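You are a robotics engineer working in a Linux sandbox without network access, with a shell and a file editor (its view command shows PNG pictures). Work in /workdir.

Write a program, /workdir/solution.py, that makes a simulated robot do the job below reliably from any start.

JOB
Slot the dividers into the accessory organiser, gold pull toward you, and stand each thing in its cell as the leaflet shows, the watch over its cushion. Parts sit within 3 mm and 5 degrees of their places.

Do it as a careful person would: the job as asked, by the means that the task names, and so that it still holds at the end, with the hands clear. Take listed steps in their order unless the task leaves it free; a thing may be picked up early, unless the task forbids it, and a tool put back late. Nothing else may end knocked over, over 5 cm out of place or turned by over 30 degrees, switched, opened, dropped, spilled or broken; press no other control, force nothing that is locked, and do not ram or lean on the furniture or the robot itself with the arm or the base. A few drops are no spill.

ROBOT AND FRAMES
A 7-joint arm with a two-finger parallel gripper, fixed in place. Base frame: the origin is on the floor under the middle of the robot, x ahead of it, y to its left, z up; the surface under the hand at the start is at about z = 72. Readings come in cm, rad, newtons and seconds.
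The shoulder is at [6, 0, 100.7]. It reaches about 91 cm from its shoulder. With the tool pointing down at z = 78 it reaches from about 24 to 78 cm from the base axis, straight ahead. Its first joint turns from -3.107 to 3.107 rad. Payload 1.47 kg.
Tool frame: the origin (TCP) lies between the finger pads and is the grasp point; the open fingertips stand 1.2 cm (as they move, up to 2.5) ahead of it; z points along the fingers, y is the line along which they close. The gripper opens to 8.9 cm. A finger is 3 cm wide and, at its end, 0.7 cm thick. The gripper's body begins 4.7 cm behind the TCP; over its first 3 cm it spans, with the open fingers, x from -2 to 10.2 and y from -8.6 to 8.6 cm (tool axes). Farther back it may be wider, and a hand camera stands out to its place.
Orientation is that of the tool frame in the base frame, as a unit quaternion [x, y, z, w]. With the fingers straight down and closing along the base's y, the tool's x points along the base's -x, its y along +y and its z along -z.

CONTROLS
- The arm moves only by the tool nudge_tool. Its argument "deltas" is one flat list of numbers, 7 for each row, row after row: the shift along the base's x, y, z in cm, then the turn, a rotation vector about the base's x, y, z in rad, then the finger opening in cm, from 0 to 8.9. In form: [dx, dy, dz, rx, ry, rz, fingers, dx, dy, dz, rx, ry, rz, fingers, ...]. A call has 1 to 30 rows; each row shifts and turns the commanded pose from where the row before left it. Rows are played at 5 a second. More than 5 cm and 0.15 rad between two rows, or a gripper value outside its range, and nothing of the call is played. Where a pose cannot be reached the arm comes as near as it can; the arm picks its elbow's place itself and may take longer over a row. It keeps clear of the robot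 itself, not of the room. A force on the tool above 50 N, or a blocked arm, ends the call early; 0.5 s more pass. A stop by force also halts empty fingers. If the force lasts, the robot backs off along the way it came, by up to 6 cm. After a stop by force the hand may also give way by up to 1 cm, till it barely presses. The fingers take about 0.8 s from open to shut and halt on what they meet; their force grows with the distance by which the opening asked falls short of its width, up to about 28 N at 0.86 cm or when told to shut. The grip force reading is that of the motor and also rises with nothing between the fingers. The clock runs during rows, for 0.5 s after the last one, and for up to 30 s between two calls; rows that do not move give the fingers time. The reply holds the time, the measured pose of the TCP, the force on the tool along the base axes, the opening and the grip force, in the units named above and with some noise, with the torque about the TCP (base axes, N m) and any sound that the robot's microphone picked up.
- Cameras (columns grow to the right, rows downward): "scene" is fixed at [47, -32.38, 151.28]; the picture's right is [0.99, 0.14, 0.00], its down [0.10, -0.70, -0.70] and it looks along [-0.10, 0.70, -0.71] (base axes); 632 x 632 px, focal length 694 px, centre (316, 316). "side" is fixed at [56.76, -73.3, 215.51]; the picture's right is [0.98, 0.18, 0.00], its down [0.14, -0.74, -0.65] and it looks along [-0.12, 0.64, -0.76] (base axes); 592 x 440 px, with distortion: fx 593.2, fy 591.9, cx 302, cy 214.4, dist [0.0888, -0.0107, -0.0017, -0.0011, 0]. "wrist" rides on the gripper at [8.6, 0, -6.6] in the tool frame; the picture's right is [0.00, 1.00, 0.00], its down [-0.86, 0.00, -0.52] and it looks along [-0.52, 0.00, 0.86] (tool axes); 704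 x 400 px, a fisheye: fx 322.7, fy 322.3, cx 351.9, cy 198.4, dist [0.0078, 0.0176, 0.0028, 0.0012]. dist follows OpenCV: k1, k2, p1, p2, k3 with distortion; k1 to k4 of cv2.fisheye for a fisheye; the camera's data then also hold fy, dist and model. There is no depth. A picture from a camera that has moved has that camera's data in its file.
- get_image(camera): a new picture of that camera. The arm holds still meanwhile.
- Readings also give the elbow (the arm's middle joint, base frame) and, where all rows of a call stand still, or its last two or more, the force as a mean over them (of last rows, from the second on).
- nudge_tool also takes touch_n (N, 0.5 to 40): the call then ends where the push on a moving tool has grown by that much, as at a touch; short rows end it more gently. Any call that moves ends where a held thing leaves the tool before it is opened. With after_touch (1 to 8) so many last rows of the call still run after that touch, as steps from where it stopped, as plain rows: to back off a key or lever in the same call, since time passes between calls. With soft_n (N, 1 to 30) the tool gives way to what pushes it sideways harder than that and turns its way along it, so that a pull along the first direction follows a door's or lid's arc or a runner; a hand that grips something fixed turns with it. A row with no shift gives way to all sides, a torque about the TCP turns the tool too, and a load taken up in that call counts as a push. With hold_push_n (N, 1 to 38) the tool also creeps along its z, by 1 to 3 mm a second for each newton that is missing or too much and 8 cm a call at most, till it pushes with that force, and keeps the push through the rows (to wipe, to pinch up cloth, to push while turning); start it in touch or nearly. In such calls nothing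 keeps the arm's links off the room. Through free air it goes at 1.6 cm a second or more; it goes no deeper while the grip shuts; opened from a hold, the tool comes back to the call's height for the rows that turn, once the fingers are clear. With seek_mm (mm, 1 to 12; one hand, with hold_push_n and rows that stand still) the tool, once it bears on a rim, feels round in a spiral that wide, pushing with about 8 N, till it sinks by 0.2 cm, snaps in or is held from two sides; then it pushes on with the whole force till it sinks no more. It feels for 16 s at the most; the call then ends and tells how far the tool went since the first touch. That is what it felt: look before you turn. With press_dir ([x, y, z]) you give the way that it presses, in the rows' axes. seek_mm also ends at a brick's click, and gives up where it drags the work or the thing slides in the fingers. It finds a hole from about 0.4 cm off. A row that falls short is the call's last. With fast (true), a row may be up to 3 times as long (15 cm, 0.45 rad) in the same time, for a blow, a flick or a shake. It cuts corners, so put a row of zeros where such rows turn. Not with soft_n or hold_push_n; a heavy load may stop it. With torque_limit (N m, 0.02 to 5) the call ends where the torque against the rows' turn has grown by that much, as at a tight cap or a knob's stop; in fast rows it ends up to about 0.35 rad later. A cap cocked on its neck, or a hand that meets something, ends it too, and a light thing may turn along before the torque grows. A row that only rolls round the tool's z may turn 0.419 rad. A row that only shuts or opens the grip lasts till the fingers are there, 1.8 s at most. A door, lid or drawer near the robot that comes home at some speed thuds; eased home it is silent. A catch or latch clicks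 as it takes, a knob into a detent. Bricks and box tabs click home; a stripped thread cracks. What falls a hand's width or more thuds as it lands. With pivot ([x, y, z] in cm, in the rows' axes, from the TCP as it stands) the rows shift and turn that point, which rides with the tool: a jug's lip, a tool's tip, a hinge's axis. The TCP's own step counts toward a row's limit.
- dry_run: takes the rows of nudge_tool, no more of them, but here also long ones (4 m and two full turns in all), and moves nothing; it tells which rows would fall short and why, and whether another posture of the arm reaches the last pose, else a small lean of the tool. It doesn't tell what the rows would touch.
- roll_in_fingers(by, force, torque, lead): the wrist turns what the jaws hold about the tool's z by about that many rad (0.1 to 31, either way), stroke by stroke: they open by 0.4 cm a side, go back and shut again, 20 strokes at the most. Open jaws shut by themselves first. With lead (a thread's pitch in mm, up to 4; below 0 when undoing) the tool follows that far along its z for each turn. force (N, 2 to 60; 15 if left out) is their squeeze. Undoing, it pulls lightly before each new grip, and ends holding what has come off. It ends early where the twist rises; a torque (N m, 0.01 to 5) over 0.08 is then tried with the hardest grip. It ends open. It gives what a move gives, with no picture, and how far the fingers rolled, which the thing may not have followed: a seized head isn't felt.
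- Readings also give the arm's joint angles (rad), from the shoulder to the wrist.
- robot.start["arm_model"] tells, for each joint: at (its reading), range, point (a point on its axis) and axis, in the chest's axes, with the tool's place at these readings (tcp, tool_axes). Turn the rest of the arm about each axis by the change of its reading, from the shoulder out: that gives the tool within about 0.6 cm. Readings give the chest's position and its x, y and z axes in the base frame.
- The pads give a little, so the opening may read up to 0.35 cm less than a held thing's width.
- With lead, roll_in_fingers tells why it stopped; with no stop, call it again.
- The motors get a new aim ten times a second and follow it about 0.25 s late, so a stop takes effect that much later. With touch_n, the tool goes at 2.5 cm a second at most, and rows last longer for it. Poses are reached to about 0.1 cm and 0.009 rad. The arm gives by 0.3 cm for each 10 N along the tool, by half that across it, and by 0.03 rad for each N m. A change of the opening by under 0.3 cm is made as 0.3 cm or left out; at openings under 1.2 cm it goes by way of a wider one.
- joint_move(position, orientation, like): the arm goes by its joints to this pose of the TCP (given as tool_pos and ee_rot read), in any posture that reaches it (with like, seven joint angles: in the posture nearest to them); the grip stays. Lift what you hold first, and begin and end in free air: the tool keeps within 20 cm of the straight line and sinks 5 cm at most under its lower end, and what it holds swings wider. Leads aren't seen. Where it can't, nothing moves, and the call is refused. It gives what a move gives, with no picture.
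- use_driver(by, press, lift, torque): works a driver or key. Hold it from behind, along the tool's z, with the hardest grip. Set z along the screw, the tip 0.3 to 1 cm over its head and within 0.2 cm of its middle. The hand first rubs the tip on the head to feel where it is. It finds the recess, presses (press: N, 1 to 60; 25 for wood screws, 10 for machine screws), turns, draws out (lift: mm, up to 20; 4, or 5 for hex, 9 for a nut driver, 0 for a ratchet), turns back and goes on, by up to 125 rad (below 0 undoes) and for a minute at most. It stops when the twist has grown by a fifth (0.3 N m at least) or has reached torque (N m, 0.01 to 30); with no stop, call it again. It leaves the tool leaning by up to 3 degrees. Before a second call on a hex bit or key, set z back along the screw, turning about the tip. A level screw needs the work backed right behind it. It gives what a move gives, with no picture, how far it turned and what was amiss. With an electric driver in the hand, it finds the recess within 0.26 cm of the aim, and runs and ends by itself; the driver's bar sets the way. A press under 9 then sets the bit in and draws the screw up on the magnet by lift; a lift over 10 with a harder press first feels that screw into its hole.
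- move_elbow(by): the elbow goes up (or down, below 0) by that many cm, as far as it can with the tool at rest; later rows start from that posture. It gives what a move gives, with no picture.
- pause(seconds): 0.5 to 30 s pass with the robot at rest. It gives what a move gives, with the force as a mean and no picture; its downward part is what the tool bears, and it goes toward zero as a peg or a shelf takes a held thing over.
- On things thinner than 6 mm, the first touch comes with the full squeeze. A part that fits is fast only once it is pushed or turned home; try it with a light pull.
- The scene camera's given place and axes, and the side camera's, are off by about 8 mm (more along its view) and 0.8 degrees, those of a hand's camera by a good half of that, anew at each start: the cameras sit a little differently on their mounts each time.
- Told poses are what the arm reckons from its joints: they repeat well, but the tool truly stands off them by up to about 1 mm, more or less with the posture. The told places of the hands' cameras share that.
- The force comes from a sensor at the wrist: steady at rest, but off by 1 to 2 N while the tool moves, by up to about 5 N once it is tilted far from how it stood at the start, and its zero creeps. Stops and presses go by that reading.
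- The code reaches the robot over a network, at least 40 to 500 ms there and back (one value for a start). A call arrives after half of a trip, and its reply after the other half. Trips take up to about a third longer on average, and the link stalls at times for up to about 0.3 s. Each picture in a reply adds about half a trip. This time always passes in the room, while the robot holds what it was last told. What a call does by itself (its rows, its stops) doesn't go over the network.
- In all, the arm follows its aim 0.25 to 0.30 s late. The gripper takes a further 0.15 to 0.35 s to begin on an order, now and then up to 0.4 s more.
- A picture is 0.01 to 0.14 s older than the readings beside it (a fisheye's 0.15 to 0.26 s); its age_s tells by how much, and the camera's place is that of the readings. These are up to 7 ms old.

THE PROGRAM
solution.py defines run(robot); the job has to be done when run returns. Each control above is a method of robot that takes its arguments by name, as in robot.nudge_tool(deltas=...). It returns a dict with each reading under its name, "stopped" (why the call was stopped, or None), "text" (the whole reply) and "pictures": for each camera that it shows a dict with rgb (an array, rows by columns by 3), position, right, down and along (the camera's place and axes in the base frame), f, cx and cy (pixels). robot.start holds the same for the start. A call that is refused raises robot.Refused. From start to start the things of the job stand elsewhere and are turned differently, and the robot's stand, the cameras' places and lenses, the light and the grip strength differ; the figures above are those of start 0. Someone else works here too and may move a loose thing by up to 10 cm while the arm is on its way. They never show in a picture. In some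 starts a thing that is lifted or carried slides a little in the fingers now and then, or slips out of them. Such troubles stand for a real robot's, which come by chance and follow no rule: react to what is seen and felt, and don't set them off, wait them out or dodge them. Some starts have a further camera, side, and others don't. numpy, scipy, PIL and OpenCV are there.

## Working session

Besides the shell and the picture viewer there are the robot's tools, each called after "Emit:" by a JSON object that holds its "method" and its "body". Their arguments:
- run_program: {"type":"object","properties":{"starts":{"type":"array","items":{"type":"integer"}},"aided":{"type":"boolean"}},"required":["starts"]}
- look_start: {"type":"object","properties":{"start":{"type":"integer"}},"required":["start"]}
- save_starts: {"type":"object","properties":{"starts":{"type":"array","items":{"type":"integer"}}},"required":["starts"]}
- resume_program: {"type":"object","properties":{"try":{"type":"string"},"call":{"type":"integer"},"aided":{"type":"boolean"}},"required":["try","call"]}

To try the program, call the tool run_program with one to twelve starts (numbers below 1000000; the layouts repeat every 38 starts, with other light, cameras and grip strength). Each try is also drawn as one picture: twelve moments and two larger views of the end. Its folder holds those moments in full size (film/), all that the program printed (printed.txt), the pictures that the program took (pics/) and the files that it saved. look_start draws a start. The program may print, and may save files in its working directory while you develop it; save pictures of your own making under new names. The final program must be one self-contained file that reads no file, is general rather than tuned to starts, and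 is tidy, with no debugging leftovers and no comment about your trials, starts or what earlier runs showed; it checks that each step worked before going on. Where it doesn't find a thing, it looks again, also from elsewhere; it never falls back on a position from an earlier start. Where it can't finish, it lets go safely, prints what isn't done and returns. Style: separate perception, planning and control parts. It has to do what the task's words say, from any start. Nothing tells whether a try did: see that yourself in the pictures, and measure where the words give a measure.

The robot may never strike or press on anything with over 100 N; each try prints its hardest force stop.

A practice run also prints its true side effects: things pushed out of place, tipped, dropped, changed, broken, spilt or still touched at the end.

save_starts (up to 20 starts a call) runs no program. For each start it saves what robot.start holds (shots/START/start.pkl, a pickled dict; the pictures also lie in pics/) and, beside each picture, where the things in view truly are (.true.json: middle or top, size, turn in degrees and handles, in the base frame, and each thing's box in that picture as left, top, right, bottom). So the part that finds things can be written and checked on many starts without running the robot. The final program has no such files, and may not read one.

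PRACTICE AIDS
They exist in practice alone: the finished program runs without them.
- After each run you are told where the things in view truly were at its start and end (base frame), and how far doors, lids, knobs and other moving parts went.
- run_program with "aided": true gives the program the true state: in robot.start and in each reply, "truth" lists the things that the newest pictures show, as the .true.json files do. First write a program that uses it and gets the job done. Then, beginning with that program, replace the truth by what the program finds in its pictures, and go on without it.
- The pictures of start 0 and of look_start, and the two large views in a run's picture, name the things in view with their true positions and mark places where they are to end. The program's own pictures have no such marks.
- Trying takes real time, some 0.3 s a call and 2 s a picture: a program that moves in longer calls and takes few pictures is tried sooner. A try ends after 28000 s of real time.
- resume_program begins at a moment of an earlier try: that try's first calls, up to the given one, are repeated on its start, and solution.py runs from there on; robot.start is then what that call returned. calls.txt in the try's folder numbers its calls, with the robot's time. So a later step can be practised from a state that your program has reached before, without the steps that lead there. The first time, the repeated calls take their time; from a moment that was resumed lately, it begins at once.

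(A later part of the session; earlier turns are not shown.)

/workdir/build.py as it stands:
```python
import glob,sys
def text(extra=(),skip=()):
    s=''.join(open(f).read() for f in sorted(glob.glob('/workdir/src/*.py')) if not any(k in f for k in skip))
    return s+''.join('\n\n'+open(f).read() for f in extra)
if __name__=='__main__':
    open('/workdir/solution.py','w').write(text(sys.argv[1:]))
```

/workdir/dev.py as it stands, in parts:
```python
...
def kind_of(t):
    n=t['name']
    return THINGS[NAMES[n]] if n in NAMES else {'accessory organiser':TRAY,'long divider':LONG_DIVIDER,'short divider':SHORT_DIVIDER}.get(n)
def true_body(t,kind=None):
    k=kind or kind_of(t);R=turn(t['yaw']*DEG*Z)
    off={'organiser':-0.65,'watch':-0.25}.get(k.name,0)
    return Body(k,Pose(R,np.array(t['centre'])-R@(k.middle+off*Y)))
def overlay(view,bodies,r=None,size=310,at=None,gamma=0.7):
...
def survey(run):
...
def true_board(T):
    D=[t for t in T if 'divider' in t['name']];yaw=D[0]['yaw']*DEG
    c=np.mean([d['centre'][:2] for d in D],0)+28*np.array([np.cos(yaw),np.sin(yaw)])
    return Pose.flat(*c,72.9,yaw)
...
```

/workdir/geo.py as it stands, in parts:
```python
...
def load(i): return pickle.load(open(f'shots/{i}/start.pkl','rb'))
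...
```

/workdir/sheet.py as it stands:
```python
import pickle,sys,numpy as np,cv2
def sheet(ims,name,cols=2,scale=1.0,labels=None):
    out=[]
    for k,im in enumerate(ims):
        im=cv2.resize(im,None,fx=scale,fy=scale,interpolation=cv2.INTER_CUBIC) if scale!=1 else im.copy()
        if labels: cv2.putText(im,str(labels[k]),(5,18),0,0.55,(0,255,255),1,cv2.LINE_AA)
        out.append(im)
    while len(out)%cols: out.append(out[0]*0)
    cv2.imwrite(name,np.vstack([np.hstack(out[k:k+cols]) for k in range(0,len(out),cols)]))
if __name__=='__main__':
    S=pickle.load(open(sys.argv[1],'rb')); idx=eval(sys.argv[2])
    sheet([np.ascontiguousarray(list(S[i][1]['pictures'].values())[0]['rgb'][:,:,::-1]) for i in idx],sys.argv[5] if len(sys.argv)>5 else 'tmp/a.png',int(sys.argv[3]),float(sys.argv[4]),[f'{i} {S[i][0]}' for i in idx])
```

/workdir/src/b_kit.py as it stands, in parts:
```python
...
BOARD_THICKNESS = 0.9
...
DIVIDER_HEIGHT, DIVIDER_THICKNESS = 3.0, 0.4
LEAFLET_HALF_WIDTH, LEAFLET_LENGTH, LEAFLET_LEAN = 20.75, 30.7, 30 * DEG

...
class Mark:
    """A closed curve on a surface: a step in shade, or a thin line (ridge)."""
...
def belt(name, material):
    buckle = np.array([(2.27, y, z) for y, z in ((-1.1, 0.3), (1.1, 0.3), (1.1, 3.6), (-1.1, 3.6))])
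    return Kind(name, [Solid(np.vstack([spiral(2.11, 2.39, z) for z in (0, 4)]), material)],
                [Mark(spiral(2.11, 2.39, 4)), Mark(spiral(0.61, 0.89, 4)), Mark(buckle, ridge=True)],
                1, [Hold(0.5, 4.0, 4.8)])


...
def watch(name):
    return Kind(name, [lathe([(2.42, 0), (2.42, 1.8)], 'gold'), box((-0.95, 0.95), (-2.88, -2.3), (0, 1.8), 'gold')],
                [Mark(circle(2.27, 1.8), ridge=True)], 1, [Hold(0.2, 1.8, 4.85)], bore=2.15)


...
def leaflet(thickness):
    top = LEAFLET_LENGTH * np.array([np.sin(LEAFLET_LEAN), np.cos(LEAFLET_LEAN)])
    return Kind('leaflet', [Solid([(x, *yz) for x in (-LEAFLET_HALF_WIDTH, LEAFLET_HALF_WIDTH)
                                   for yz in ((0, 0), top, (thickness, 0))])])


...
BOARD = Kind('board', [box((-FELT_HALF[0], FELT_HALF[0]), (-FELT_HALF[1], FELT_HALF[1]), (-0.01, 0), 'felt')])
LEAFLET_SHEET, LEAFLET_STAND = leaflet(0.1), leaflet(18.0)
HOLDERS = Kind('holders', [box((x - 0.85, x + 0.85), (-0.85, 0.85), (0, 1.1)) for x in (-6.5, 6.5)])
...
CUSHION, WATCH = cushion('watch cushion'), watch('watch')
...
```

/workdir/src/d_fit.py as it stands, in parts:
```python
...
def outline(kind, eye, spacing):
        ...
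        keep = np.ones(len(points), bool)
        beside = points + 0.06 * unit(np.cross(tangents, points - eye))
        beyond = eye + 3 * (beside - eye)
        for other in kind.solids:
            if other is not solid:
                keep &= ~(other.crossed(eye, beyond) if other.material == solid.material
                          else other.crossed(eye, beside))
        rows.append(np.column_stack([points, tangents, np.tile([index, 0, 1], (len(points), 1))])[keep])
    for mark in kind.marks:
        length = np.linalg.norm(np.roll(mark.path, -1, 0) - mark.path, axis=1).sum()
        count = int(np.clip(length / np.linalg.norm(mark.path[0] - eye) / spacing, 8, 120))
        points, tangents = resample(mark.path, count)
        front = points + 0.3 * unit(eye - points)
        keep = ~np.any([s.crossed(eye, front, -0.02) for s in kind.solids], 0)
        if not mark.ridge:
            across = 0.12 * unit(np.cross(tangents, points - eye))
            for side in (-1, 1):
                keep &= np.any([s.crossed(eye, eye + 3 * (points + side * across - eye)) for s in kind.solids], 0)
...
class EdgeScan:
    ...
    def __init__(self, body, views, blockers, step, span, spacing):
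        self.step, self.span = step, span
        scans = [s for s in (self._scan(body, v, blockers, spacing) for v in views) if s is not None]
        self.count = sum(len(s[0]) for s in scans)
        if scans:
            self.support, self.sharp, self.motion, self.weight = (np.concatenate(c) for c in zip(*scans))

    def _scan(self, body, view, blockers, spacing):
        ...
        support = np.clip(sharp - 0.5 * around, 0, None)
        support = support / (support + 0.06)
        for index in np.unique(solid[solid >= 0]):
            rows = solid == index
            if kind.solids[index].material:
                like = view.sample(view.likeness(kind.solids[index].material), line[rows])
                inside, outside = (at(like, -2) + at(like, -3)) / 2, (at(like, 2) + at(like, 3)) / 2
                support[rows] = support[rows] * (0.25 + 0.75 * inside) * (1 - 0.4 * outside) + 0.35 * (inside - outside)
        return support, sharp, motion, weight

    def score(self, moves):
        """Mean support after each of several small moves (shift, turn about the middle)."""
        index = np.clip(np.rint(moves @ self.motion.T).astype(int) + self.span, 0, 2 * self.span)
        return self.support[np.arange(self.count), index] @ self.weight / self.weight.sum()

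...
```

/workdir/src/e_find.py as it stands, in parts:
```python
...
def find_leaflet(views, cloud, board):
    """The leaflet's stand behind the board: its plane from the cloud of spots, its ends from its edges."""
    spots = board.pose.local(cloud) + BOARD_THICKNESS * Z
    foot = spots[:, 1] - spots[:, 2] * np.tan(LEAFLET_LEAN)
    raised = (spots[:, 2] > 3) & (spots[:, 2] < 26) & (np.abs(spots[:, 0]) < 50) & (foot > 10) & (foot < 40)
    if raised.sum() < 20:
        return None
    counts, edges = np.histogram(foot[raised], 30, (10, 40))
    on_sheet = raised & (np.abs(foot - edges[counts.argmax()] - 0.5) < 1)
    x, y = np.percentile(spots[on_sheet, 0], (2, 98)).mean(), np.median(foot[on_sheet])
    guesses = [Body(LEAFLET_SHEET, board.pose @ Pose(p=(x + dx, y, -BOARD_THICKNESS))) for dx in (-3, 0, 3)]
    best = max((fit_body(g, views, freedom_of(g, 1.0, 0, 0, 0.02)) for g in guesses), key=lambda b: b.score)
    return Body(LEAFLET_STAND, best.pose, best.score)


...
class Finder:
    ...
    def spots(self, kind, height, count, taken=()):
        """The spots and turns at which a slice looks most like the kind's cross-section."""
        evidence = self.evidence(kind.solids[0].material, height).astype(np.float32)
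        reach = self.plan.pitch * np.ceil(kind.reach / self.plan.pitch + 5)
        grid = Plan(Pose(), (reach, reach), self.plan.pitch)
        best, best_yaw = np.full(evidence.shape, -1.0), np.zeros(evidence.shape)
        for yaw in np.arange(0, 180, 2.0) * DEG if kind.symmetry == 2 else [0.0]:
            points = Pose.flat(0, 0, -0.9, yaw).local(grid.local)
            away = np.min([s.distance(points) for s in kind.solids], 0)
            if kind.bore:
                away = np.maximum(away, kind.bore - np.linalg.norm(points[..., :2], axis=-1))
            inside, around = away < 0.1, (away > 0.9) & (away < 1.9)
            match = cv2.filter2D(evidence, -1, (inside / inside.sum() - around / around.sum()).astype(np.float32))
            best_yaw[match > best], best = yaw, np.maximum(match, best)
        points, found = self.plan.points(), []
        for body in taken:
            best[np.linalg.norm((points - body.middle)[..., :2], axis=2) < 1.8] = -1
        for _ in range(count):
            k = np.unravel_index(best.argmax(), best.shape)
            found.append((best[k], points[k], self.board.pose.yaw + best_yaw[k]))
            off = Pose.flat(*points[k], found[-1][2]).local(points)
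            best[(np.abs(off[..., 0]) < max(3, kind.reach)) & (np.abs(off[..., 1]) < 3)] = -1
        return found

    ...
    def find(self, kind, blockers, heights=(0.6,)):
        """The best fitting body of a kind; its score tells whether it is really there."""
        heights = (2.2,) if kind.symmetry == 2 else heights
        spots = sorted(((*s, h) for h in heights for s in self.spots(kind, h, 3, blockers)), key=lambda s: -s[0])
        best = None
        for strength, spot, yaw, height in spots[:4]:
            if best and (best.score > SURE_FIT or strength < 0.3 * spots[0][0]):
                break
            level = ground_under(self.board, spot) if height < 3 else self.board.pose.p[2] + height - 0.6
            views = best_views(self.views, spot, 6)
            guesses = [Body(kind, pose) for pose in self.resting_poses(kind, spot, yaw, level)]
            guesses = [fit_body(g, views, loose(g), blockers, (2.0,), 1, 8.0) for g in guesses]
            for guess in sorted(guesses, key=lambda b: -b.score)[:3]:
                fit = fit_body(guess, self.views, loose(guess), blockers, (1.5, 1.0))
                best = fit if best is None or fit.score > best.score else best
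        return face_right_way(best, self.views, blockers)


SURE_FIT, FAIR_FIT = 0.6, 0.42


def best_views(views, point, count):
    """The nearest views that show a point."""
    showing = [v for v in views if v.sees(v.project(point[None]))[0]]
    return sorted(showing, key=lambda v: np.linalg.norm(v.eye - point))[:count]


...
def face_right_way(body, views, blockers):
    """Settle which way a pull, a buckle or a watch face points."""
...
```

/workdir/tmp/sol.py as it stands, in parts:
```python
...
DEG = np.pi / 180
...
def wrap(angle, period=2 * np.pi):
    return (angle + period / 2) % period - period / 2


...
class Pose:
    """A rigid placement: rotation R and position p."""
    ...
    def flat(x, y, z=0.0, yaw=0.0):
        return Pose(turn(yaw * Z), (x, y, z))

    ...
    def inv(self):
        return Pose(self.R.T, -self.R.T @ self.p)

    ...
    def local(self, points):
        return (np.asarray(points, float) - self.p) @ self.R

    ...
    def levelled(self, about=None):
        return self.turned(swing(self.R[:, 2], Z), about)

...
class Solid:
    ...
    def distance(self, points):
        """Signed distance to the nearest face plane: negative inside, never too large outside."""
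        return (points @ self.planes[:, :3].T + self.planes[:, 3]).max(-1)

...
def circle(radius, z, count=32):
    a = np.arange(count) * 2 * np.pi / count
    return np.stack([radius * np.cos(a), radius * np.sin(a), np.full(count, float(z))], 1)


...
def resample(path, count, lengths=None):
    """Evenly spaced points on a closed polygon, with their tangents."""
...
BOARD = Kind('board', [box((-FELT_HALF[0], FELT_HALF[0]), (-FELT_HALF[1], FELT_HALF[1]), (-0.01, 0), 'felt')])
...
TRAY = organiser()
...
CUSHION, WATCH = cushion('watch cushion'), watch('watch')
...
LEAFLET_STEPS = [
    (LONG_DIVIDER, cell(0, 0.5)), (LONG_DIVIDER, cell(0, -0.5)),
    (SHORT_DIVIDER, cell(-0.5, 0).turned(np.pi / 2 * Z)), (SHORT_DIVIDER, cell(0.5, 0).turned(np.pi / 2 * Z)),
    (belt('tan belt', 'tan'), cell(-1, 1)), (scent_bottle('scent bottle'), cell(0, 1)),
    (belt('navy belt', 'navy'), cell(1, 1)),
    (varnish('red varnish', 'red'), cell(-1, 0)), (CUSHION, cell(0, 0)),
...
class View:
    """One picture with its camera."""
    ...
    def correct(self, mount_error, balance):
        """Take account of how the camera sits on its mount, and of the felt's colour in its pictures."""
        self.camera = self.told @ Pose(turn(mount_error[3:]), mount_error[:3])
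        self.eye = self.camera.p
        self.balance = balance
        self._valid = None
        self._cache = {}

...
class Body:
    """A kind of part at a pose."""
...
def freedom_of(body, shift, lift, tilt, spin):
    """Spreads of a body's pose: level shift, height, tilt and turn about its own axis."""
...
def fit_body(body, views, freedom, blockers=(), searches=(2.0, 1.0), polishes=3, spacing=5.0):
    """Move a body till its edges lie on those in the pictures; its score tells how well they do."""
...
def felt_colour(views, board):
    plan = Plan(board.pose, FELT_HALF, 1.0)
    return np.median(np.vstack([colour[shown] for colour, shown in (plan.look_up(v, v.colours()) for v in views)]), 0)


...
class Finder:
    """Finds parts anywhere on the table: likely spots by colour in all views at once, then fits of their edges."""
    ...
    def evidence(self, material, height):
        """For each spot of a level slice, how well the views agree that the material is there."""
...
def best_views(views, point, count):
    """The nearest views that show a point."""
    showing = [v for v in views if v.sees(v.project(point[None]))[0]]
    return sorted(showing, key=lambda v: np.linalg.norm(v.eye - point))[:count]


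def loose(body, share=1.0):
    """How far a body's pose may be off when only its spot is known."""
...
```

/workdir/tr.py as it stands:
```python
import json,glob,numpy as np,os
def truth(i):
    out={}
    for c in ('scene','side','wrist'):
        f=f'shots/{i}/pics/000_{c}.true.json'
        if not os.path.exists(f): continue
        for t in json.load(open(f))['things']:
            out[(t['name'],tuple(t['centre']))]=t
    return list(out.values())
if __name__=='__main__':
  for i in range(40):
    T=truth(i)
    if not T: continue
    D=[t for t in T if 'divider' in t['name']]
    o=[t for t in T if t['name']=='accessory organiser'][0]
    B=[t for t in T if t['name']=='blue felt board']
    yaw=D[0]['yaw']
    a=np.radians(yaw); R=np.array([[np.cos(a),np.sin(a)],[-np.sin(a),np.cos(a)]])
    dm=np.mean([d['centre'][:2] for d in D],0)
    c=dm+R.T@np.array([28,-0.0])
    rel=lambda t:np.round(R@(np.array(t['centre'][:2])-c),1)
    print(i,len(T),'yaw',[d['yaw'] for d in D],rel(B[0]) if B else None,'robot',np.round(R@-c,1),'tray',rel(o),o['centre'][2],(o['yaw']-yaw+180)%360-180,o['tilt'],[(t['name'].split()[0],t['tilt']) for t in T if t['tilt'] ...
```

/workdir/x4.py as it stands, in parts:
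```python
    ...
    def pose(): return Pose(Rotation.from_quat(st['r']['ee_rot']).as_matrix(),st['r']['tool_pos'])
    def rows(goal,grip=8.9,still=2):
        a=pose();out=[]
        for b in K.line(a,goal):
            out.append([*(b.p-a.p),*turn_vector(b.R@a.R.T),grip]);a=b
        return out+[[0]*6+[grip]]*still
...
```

View /workdir/tmp/a.png

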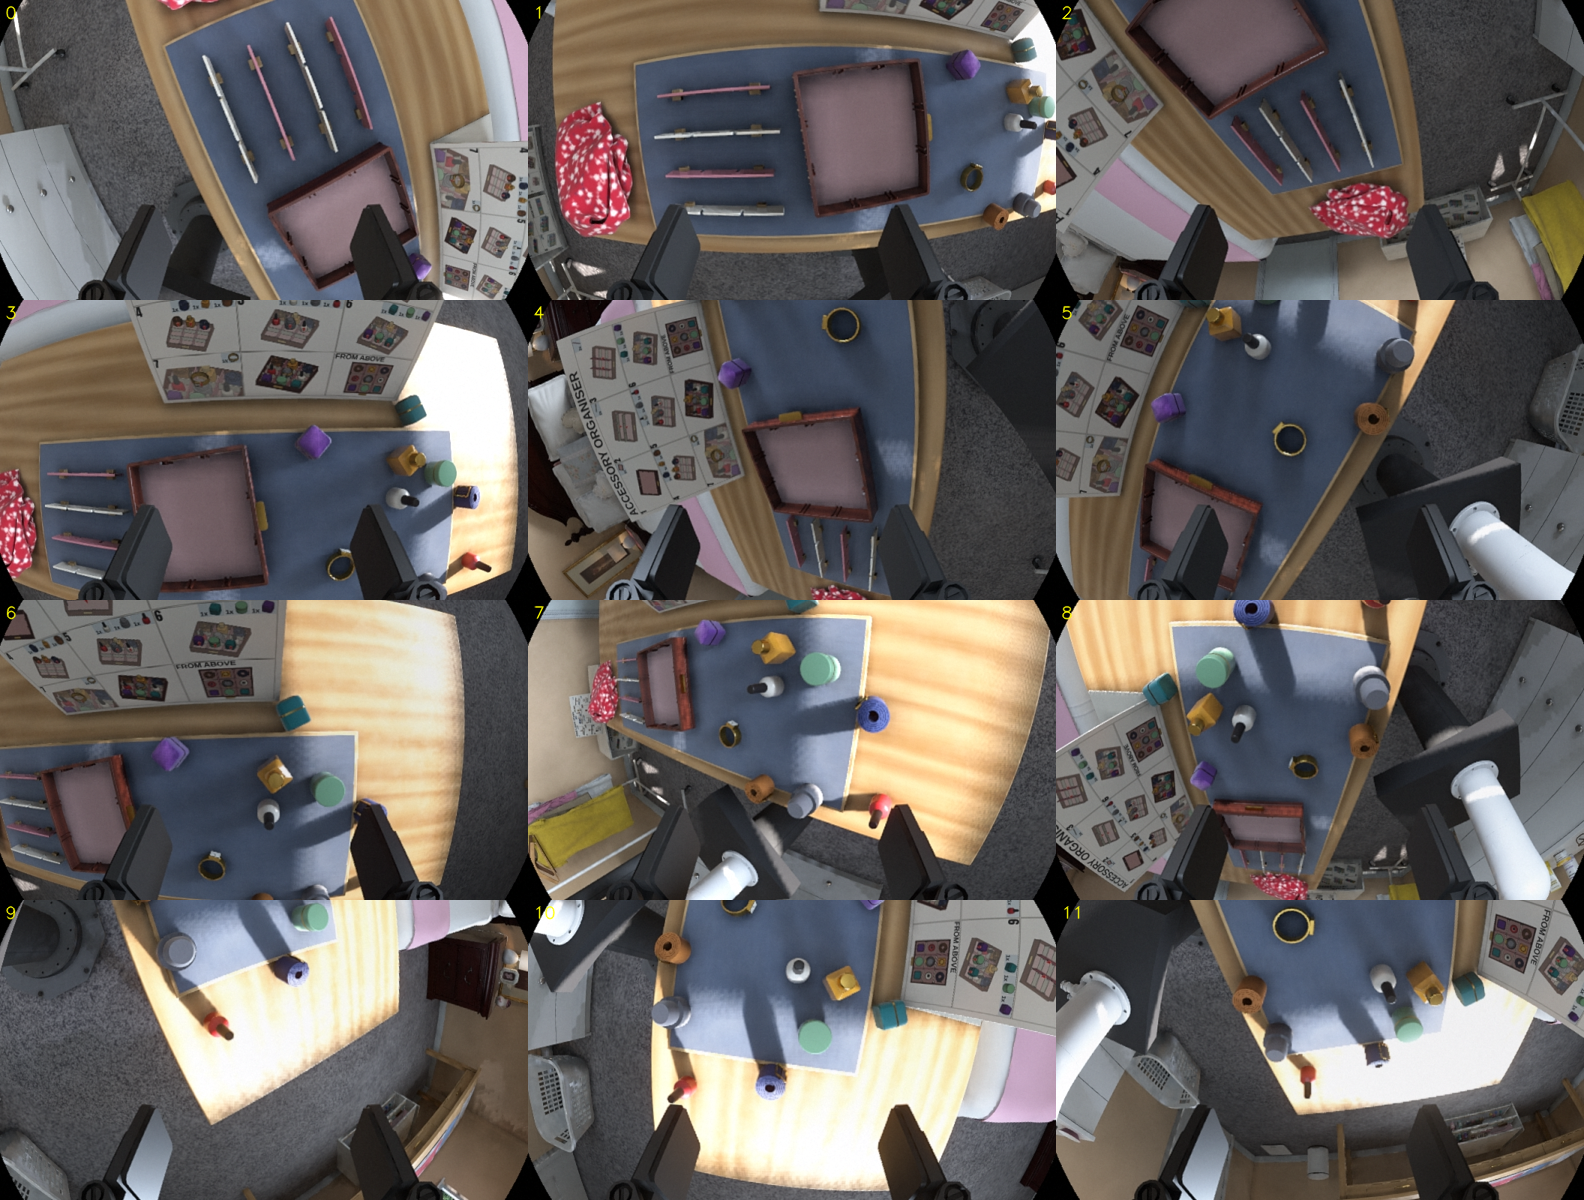

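```bash
cd /workdir; cat >> dev.py <<'E'
def prepared(run):
    st,V,cloud,T,e=survey(run)
    kinds={k.name:k for k in [TRAY]+[k for k,_ in LEAFLET_STEPS]}
    truth=[Body(kinds[n],Pose(R,p)) for n,R,p in pickle.load(open(run+'/bodies.pkl','rb'))]
    for t in T:
        if kind_of(t) and t['tilt']<2:
            o=true_body(t);k=np.argmin([np.linalg.norm(x.middle-o.middle) for x in truth]);truth[k]=o
    B=Body(BOARD,true_board(T));bal=felt_colour(V,B)
    for v in V: v.correct(e,bal)
    B=fit_body(B,V,freedom_of(B,0.7,0.3,0,0.015))
    return st,V,cloud,truth,B
def err(b,o):
    k=b.kind;d=np.linalg.norm(b.middle-o.middle)
    tilt=np.arccos(np.clip(b.pose.R[:,2]@o.pose.R[:,2],-1,1))/DEG
    sp=0 if not k.symmetry or o.pose.tilt>0.1 else wrap((o.pose.inv()@b.pose).yaw,2*np.pi/(1 if k is TRAY else k.symmetry))/DEG
    return d,tilt,sp
RUNS=[r for r in sorted(glob.glob('runs/*_start*')) if os.path.exists(r+'/bodies.pkl')]
E
cat > t10.py <<'E'
from dev import *
ims=[]
for run,ms in (('runs/010_start7',('grey','white','black')),('runs/010_start1',('amber','white','gold'))):
    st,V,cloud,truth,B=prepared(run);F=Finder(V,B)
    for m in ms:
        for h in (0.6,2.0):
            e=F.evidence(m,h);im=cv2.cvtColor((np.clip(e,0,1)*255).astype('u1'),cv2.COLOR_GRAY2BGR);im=cv2.resize(im,None,fx=1.6,fy=1.6)
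            for b in truth:
                if any(s.material==m for s in b.kind.solids):
                    q=F.plan.frame.local(b.middle);cv2.circle(im,(int((q[0]+65)*4),int((q[1]+33)*4)),14,(0,0,255),1)
            ims.append(im[::-1].copy())
sheet(ims,'tmp/a.png',3,1,[m+h for m in ('grey','white','black','amber','white','gold') for h in ('.6','2')])
E
python3 t10.py
```

```text
(no output)
```

View /workdir/tmp/a.png

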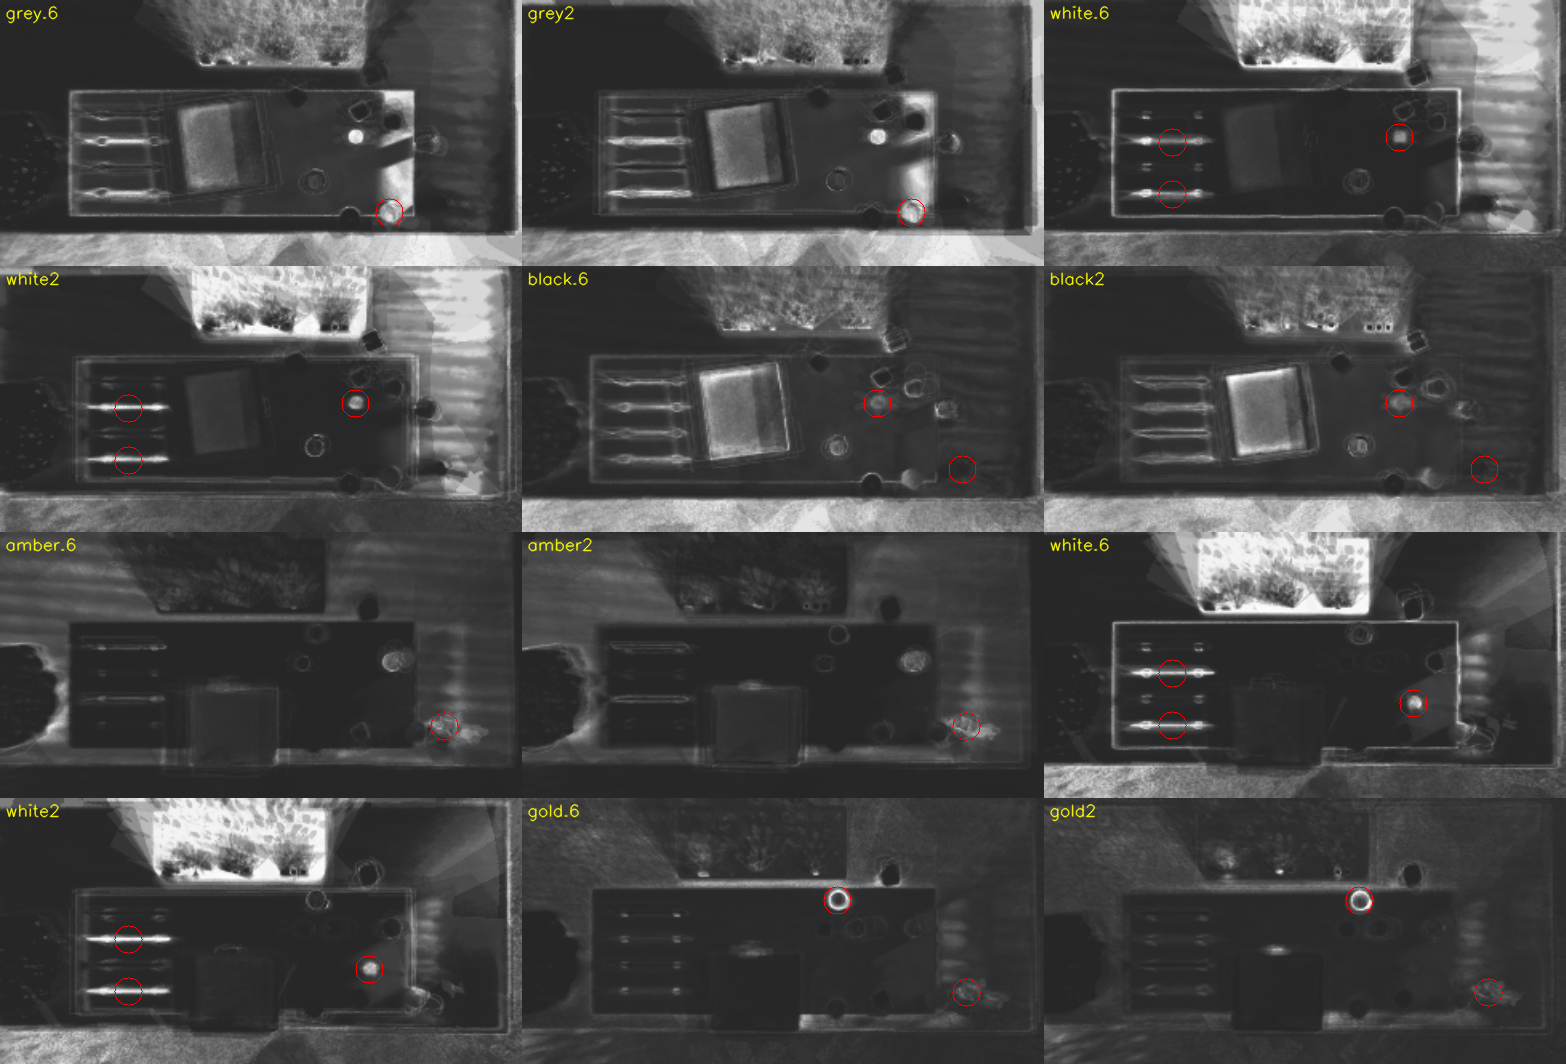

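```bash
cd /workdir; cat > t11.py <<'E'
from dev import *
from tr import truth
S=pickle.load(open('runs/007_start14/shots.pkl','rb'));h,_=pickle.load(open('tmp/B.pkl','rb'))
T=truth(14);ims=[]
W=[(tag,View(r['pictures']['wrist'],r['width'],h,np.array([4.47,-0.12,0.22]))) for tag,r in S[30:]]
for name in ('coiled tan belt','coiled navy belt','gold bangle watch'):
    o=[true_body(t) for t in T if t['name']==name][0]
    V=best_views([v for _,v in W],o.middle,5)
    f=fit_body(o,V,loose(o,0.3));print(err(f,o),f.score)
    ims+=[overlay(v,[f] if k%2 else [],3.8*322/np.linalg.norm(v.eye-o.middle),320,at=o.middle) for k,v in enumerate(V)]
st,V,cloud,truth,B=prepared('runs/010_start23')
o=[b for b in truth if b.kind is WATCH][0];f=fit_body(o,V,loose(o));print(err(f,o))
ims+=[overlay(v,[f],3.8*322/np.linalg.norm(v.eye-o.middle),320,at=o.middle) for k,v in enumerate(best_views(V,o.middle,5))]
sheet(ims,'tmp/a.png',5)
E
python3 t11.py
```

```text
(np.float64(0.12290438989661984), np.float64(0.44981825178501944), np.float64(0.21325615831125588)) 0.8736265204276149
(np.float64(0.12210055072599085), np.float64(0.3407948715502924), np.float64(-1.5156341423616229)) 0.8614238220680919
(np.float64(0.09743809254069272), np.float64(0.5647710888322435), np.float64(-0.6241250262330751)) 0.7817763387874672
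(np.float64(0.12179907605407948), np.float64(7.945673022874195), np.float64(-0.44270525786874476))
```

View /workdir/tmp/a.png

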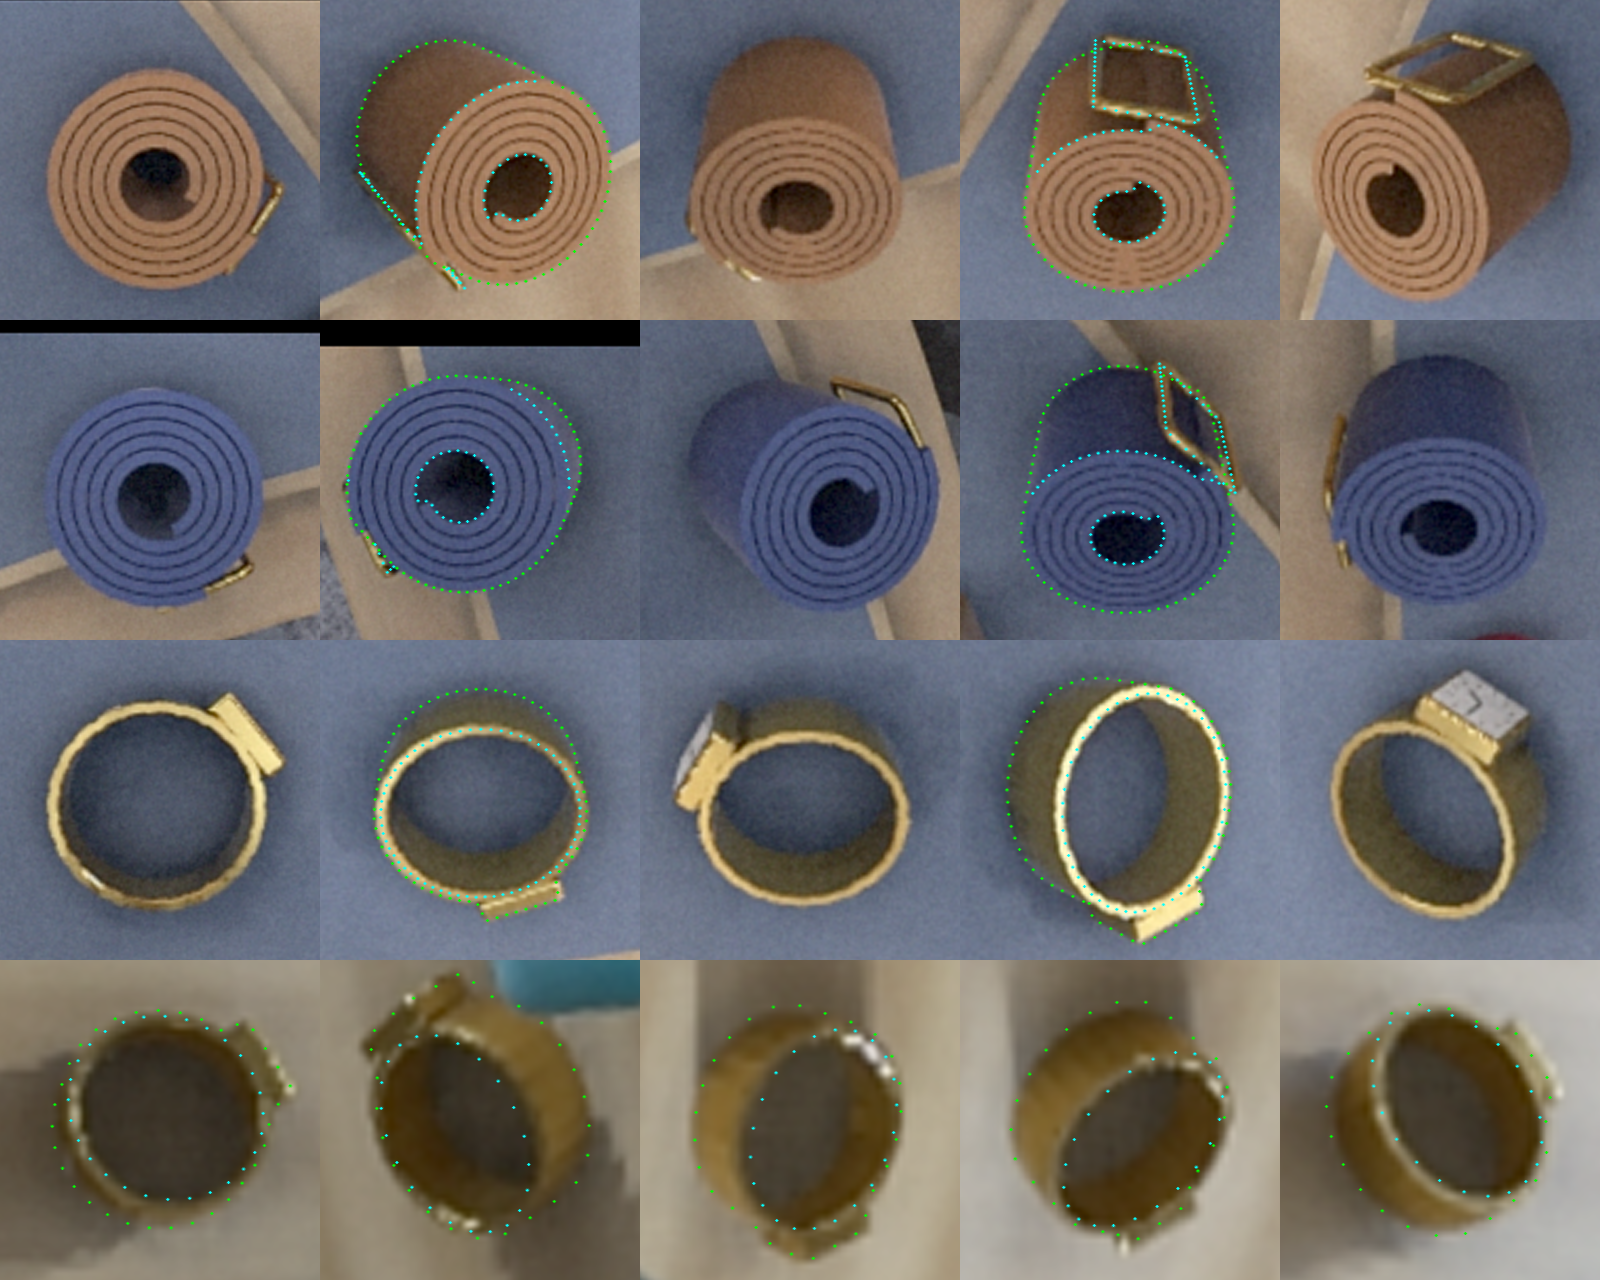

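```bash
cd /workdir; python3 - <<'E'
s=open('src/d_fit.py').read()
s=s.replace('''    for mark in kind.marks:
''','''    if kind.bore and not 0 <= eye[2] <= kind.height:
        for z in (0, kind.height):
            ring = circle(kind.bore, z)[::-1 if eye[2] < 0 else 1]
            points, tangents = resample(ring, int(np.clip(2 * np.pi * kind.bore / np.linalg.norm(eye) / spacing, 12, 120)))
            through = eye + (points - eye) * (kind.height - z - eye[2]) / (z - eye[2])
            keep = np.linalg.norm(through[:, :2], axis=1) < kind.bore
            rows.append(np.column_stack([points, tangents, np.tile([0, 0, 1], (len(points), 1))])[keep])
    for mark in kind.marks:
''')
open('src/d_fit.py','w').write(s)
s=open('src/b_kit.py').read()
s=s.replace("Mark(buckle, ridge=True)]","Mark(buckle, True, 2.0)]").replace("[Mark(circle(2.27, 1.8), ridge=True)]","[Mark(circle(2.28, 1.8), True, 0.5)]")
s=s.replace("20.75, 30.7","20.9, 30.7").replace("leaflet(18.0)","leaflet(19.3)")
open('src/b_kit.py','w').write(s)
s=open('src/e_find.py').read()
s=s.replace('''    on_sheet = raised & (np.abs(foot - edges[counts.argmax()] - 0.5) < 1)
    x, y = np.percentile(spots[on_sheet, 0], (2, 98)).mean(), np.median(foot[on_sheet])
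    guesses = [Body(LEAFLET_SHEET, board.pose @ Pose(p=(x + dx, y, -BOARD_THICKNESS))) for dx in (-3, 0, 3)]
    best = max((fit_body(g, views, freedom_of(g, 1.0, 0, 0, 0.02)) for g in guesses), key=lambda b: b.score)
''','''    line = (0.0, edges[counts.argmax()] + 0.5)
    for slack in (1.5, 1.0, 0.6, 0.6):
        on_sheet = raised & (np.abs(foot - np.polyval(line, spots[:, 0])) < slack)
        line = np.polyfit(spots[on_sheet, 0], foot[on_sheet], 1)
    guesses = [Body(LEAFLET_SHEET, board.pose @ Pose.flat(x, np.polyval(line, x), -BOARD_THICKNESS, np.arctan(line[0])))
               for x in np.percentile(spots[on_sheet, 0], (2, 98)).mean() + np.arange(-4, 5, 2)]
    best = max((fit_body(g, views, freedom_of(g, 0.7, 0, 0, 0.01)) for g in guesses), key=lambda b: b.score)
''')
s=s.replace('''        points, found = self.plan.points(), []
        for body in taken:
            best[np.linalg.norm((points - body.middle)[..., :2], axis=2) < 1.8] = -1
''','''        points, found = self.plan.points(height), []
        for body in taken:
            if (kind, body.kind) != (WATCH, CUSHION):
                near = np.linalg.norm(points - body.middle, axis=2) < body.kind.reach + 1
                away = np.min([s.distance(body.pose.local(points[near])) for s in body.kind.solids], 0)
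                best[near] = np.where(away < (0.3 if kind.symmetry == 2 else 1.2), -1, best[near])
''')
s=s.replace("self.spots(kind, h, 3, blockers)","self.spots(kind, h, 8, blockers)")
s=s.replace('''        for strength, spot, yaw, height in spots[:4]:
            if best and (best.score > SURE_FIT or strength < 0.3 * spots[0][0]):
''','''        for strength, spot, yaw, height in spots[:8]:
            if best and best.score > (SURE_FIT if strength > 0.6 * spots[0][0] else FAIR_FIT):
''')
s=s.replace("        return face_right_way(best, self.views, blockers)","        return stand_level(face_right_way(best, self.views, blockers), self.views, blockers)")
s=s.replace("SURE_FIT, FAIR_FIT = 0.6, 0.42","SURE_FIT, FAIR_FIT = 0.75, 0.55")
s+='''

def stand_level(body, views, blockers):
    """Fit a thing that seems almost upright once more, as quite upright."""
    if body.kind.symmetry == 2 or body.pose.tilt > 7 * DEG:
        return body
    level = Body(body.kind, body.pose.levelled(body.middle))
    return fit_body(level, views, freedom_of(level, 0.1, 0.1, 0, 0.05), blockers, (), 3, 3.0)
'''
open('src/e_find.py','w').write(s)
E
cat > t9.py <<'E'
from dev import *
order=[TRAY]+[k for k,_ in LEAFLET_STEPS]
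order=order[:5]+sorted(order[5:],key=lambda k:k.solids[0].material in('white','grey'))
for run in sys.argv[1:] or RUNS:
    st,V,cloud,truth,B=prepared(run);t0=time.time()
    L=find_leaflet(V,cloud,B)
    print(run,'leaflet',B.pose.local(L.pose.p),round(wrap(L.pose.yaw-B.pose.yaw)/DEG,1),round(L.score,2))
    F=Finder(V,B);found=[L];out=''
    for k in order:
        b=F.find(k,found);found.append(b)
        d=min(err(b,o) for o in truth if o.kind is k)
        out+=f' {b.score:.2f}'
        if d[0]>0.45 or d[1]>4 or abs(d[2])>5: print('   ',k.name,np.round(d,1),round(b.score,2))
    print('  ',out,round(time.time()-t0,1))
E
python3 t9.py
```

```text
runs/009_start0 leaflet [-0.09 21.5  -0.9 ] 0.4 0.55
    0.79 1.11 1.06 1.09 1.07 0.79 0.96 0.78 0.96 0.90 0.91 0.89 0.78 0.80 1.00 12.7
runs/009_start19 leaflet [-0.41 21.63 -0.9 ] -3.2 0.6
    tan belt [  0.2   0.  -34.4] 0.74
    0.78 1.02 1.10 1.06 1.10 0.74 0.77 0.73 0.96 0.83 0.73 0.81 0.84 0.78 0.74 12.4
runs/009_start4 leaflet [-11.    21.42  -0.9 ] -2.3 0.58
    tan belt [   0.2    0.  -133.3] 0.73
    navy belt [  0.2  92.  -67.8] 0.65
    0.65 1.07 1.02 1.07 1.08 0.73 0.82 0.65 1.05 0.89 0.70 0.82 0.90 0.76 1.00 12.9
runs/009_start5 leaflet [-7.12 22.32 -0.9 ] -0.0 0.58
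    tan belt [  0.3   0.  -52.3] 0.79
    0.75 1.09 1.00 1.07 1.10 0.79 0.95 0.79 1.07 0.90 0.72 0.87 0.70 0.73 1.05 12.6
runs/010_start1 leaflet [ 0.02 18.58 -0.9 ] -0.1 0.64
    tan belt [  0.3   0.  128.3] 0.66
    scent bottle [  0.8  20.3 -23. ] 0.4
    navy belt [  0.3  93.1 -34.9] 0.63
    0.78 1.04 0.96 1.00 1.01 0.66 0.40 0.63 1.03 0.79 0.72 0.91 0.89 0.70 0.78 21.9
runs/010_start11 leaflet [-0.62 20.71 -0.9 ] -1.4 0.55
    navy belt [ 0.4 90.4 88.2] 0.75
    0.73 0.93 1.05 1.00 1.02 0.73 0.80 0.75 1.00 0.79 0.79 0.75 0.93 0.71 0.98 12.9
runs/010_start14 leaflet [ 0.1  21.52 -0.9 ] -0.1 0.57
    tan belt [ 0.1  0.  19.7] 0.82
    navy belt [  0.2  89.2 -48.5] 0.73
    0.70 1.02 0.94 0.98 1.03 0.82 0.94 0.73 1.04 0.87 0.70 0.87 0.99 0.62 1.02 16.6
runs/010_start15 leaflet [-4.4  20.43 -0.9 ] 3.4 0.58
    0.74 1.04 1.00 0.96 0.99 0.77 0.73 0.71 0.91 0.76 0.71 0.79 0.68 0.74 0.91 16.0
runs/010_start21 leaflet [-0.05 22.09 -0.9 ] -0.1 0.62
    navy belt [ 0.  90.6 62.7] 0.66
    0.82 0.98 1.07 1.05 1.02 0.74 0.94 0.66 1.02 0.87 0.79 0.93 0.95 0.79 1.07 13.0
runs/010_start23 leaflet [-7.96 20.04 -0.9 ] -0.1 0.59
    0.80 1.04 1.00 1.07 1.03 0.71 0.83 0.83 1.01 0.87 0.79 0.90 0.58 0.74 0.90 18.4
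runs/010_start29 leaflet [-1.46 22.22 -0.9 ] 1.5 0.61
    navy belt [  0.3   0.  -66.9] 0.84
    watch [0.2 6.5 0. ] 0.56
    0.70 1.05 1.01 1.00 0.95 0.67 0.80 0.84 1.04 0.82 0.67 0.92 0.56 0.64 0.77 19.2
runs/010_start32 leaflet [ 2.12 22.65 -0.9 ] 1.9 0.58
    0.67 0.97 0.94 0.98 1.02 0.83 0.90 0.79 0.93 0.91 0.76 0.86 0.96 0.64 0.96 17.4
runs/010_start7 leaflet [10.16 21.94 -0.9 ] -0.6 0.6
    tan belt [  0.3  92.3 -59.5] 0.68
    0.70 0.90 0.95 0.97 1.02 0.68 0.77 0.62 0.62 0.85 0.67 0.82 0.91 0.66 0.80 18.2
runs/010_start8 leaflet [-7.91 18.64 -0.9 ] -0.8 0.57
    tan belt [0.1 0.  8. ] 0.81
    0.70 0.91 1.02 0.95 0.98 0.81 0.88 0.74 0.88 0.83 0.75 0.82 0.77 0.75 0.94 12.9
```

```bash
cd /workdir; python3 - <<'E'
s=open('src/d_fit.py').read()
s=s.replace('''            self.support, self.sharp, self.motion, self.weight = (np.concatenate(c) for c in zip(*scans))
''','''            self.support, self.sharp, self.motion, self.weight, marked = (np.concatenate(c) for c in zip(*scans))
            # Marks often do not show, so they can add to a score but hardly take from it.
            self.chance, self.whole = 0.15 * self.weight[marked].sum(), self.weight @ np.where(marked, 0.3, 1.0)
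''')
s=s.replace("return support, sharp, motion, weight","return support, sharp, motion, weight, solid < 0")
s=s.replace("return self.support[np.arange(self.count), index] @ self.weight / self.weight.sum()","return (self.support[np.arange(self.count), index] @ self.weight - self.chance) / self.whole")
open('src/d_fit.py','w').write(s)
s=open('src/e_find.py').read()
s=s.replace('''            for guess in sorted(guesses, key=lambda b: -b.score)[:3]:
                fit = fit_body(guess, self.views, loose(guess), blockers, (1.5, 1.0))
                best = fit if best is None or fit.score > best.score else best
''','''            for guess in sorted(guesses, key=credit)[-3:]:
                fit = fit_body(guess, self.views, loose(guess), blockers, (1.5, 1.0))
                best = fit if best is None or credit(fit) > credit(best) else best
''')
s=s.replace('''def best_views''','''def credit(body):
    """A fit's score, with the odds that most things stand upright."""
    return body.score - 0.08 * (body.pose.tilt > 35 * DEG)


def best_views''')
open('src/e_find.py','w').write(s)
E
python3 t9.py
```

```text
runs/009_start0 leaflet [-0.09 21.5  -0.9 ] 0.4 0.55
    0.79 1.11 1.06 1.09 1.07 1.14 1.07 1.11 0.96 1.08 1.09 1.08 0.88 1.02 1.00 12.3
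runs/009_start19 leaflet [-0.41 21.63 -0.9 ] -3.2 0.6
    0.78 1.02 1.10 1.06 1.10 1.05 0.82 1.12 0.96 0.99 0.87 0.97 0.95 0.99 0.74 12.6
runs/009_start4 leaflet [-11.    21.42  -0.9 ] -2.3 0.58
    tan belt [   0.2    0.  -136.4] 1.0
    0.65 1.07 1.02 1.07 1.08 1.00 0.82 1.18 1.05 1.07 0.81 0.98 1.01 0.97 1.00 13.1
runs/009_start5 leaflet [-7.12 22.32 -0.9 ] -0.0 0.58
    0.75 1.09 1.00 1.07 1.10 1.12 1.04 1.14 1.07 1.08 0.85 1.05 0.78 0.94 1.05 12.7
runs/010_start1 leaflet [ 0.02 18.58 -0.9 ] -0.1 0.64
    tan belt [  0.3   0.  128.3] 0.93
    scent bottle [0.7 8.7 0.9] 0.47
    0.78 1.04 0.96 1.00 1.01 0.93 0.47 1.07 1.03 0.95 0.86 1.09 1.00 0.88 0.78 18.4
runs/010_start11 leaflet [-0.62 20.71 -0.9 ] -1.4 0.55
    0.73 0.93 1.05 1.00 1.02 0.93 0.80 1.12 1.00 0.95 0.93 0.92 1.05 0.89 0.98 12.5
runs/010_start14 leaflet [ 0.1  21.52 -0.9 ] -0.1 0.57
    tan belt [0.1 0.  7.4] 1.11
    0.70 1.02 0.94 0.98 1.03 1.11 1.04 1.19 1.04 1.05 0.84 1.06 1.11 0.76 1.02 13.5
runs/010_start15 leaflet [-4.4  20.43 -0.9 ] 3.4 0.58
    0.74 1.04 1.00 0.96 0.99 1.08 0.80 1.03 0.91 0.92 0.83 0.95 0.76 0.95 0.91 14.0
runs/010_start21 leaflet [-0.05 22.09 -0.9 ] -0.1 0.62
    0.82 0.98 1.07 1.05 1.02 1.04 1.03 1.18 1.02 1.05 0.94 1.12 1.07 1.02 1.07 14.7
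runs/010_start23 leaflet [-7.96 20.04 -0.9 ] -0.1 0.59
    0.80 1.04 1.00 1.07 1.03 1.01 0.92 1.11 1.01 1.05 0.94 1.08 0.64 0.95 0.90 15.4
runs/010_start29 leaflet [-1.46 22.22 -0.9 ] 1.5 0.61
    navy belt [  0.3   0.  -21.8] 1.1
    watch [0.2 6.3 0. ] 0.62
    0.70 1.05 1.01 1.00 0.95 0.96 0.82 1.10 1.04 0.98 0.79 1.11 0.62 0.81 0.77 13.4
runs/010_start32 leaflet [ 2.12 22.65 -0.9 ] 1.9 0.58
    0.67 0.97 0.94 0.98 1.02 1.18 0.99 1.15 0.93 1.10 0.91 1.02 1.08 0.80 0.96 13.9
runs/010_start7 leaflet [10.16 21.94 -0.9 ] -0.6 0.6
    tan belt [0.1 0.  8.6] 1.09
    0.70 0.90 0.95 0.97 1.02 1.09 0.83 0.81 0.62 1.02 0.79 0.97 1.03 0.84 0.80 16.4
runs/010_start8 leaflet [-7.91 18.64 -0.9 ] -0.8 0.57
    tan belt [0.1 0.  8. ] 1.13
    0.70 0.91 1.02 0.95 0.98 1.13 0.97 1.06 0.88 1.00 0.89 0.98 0.86 0.93 0.94 14.1
```

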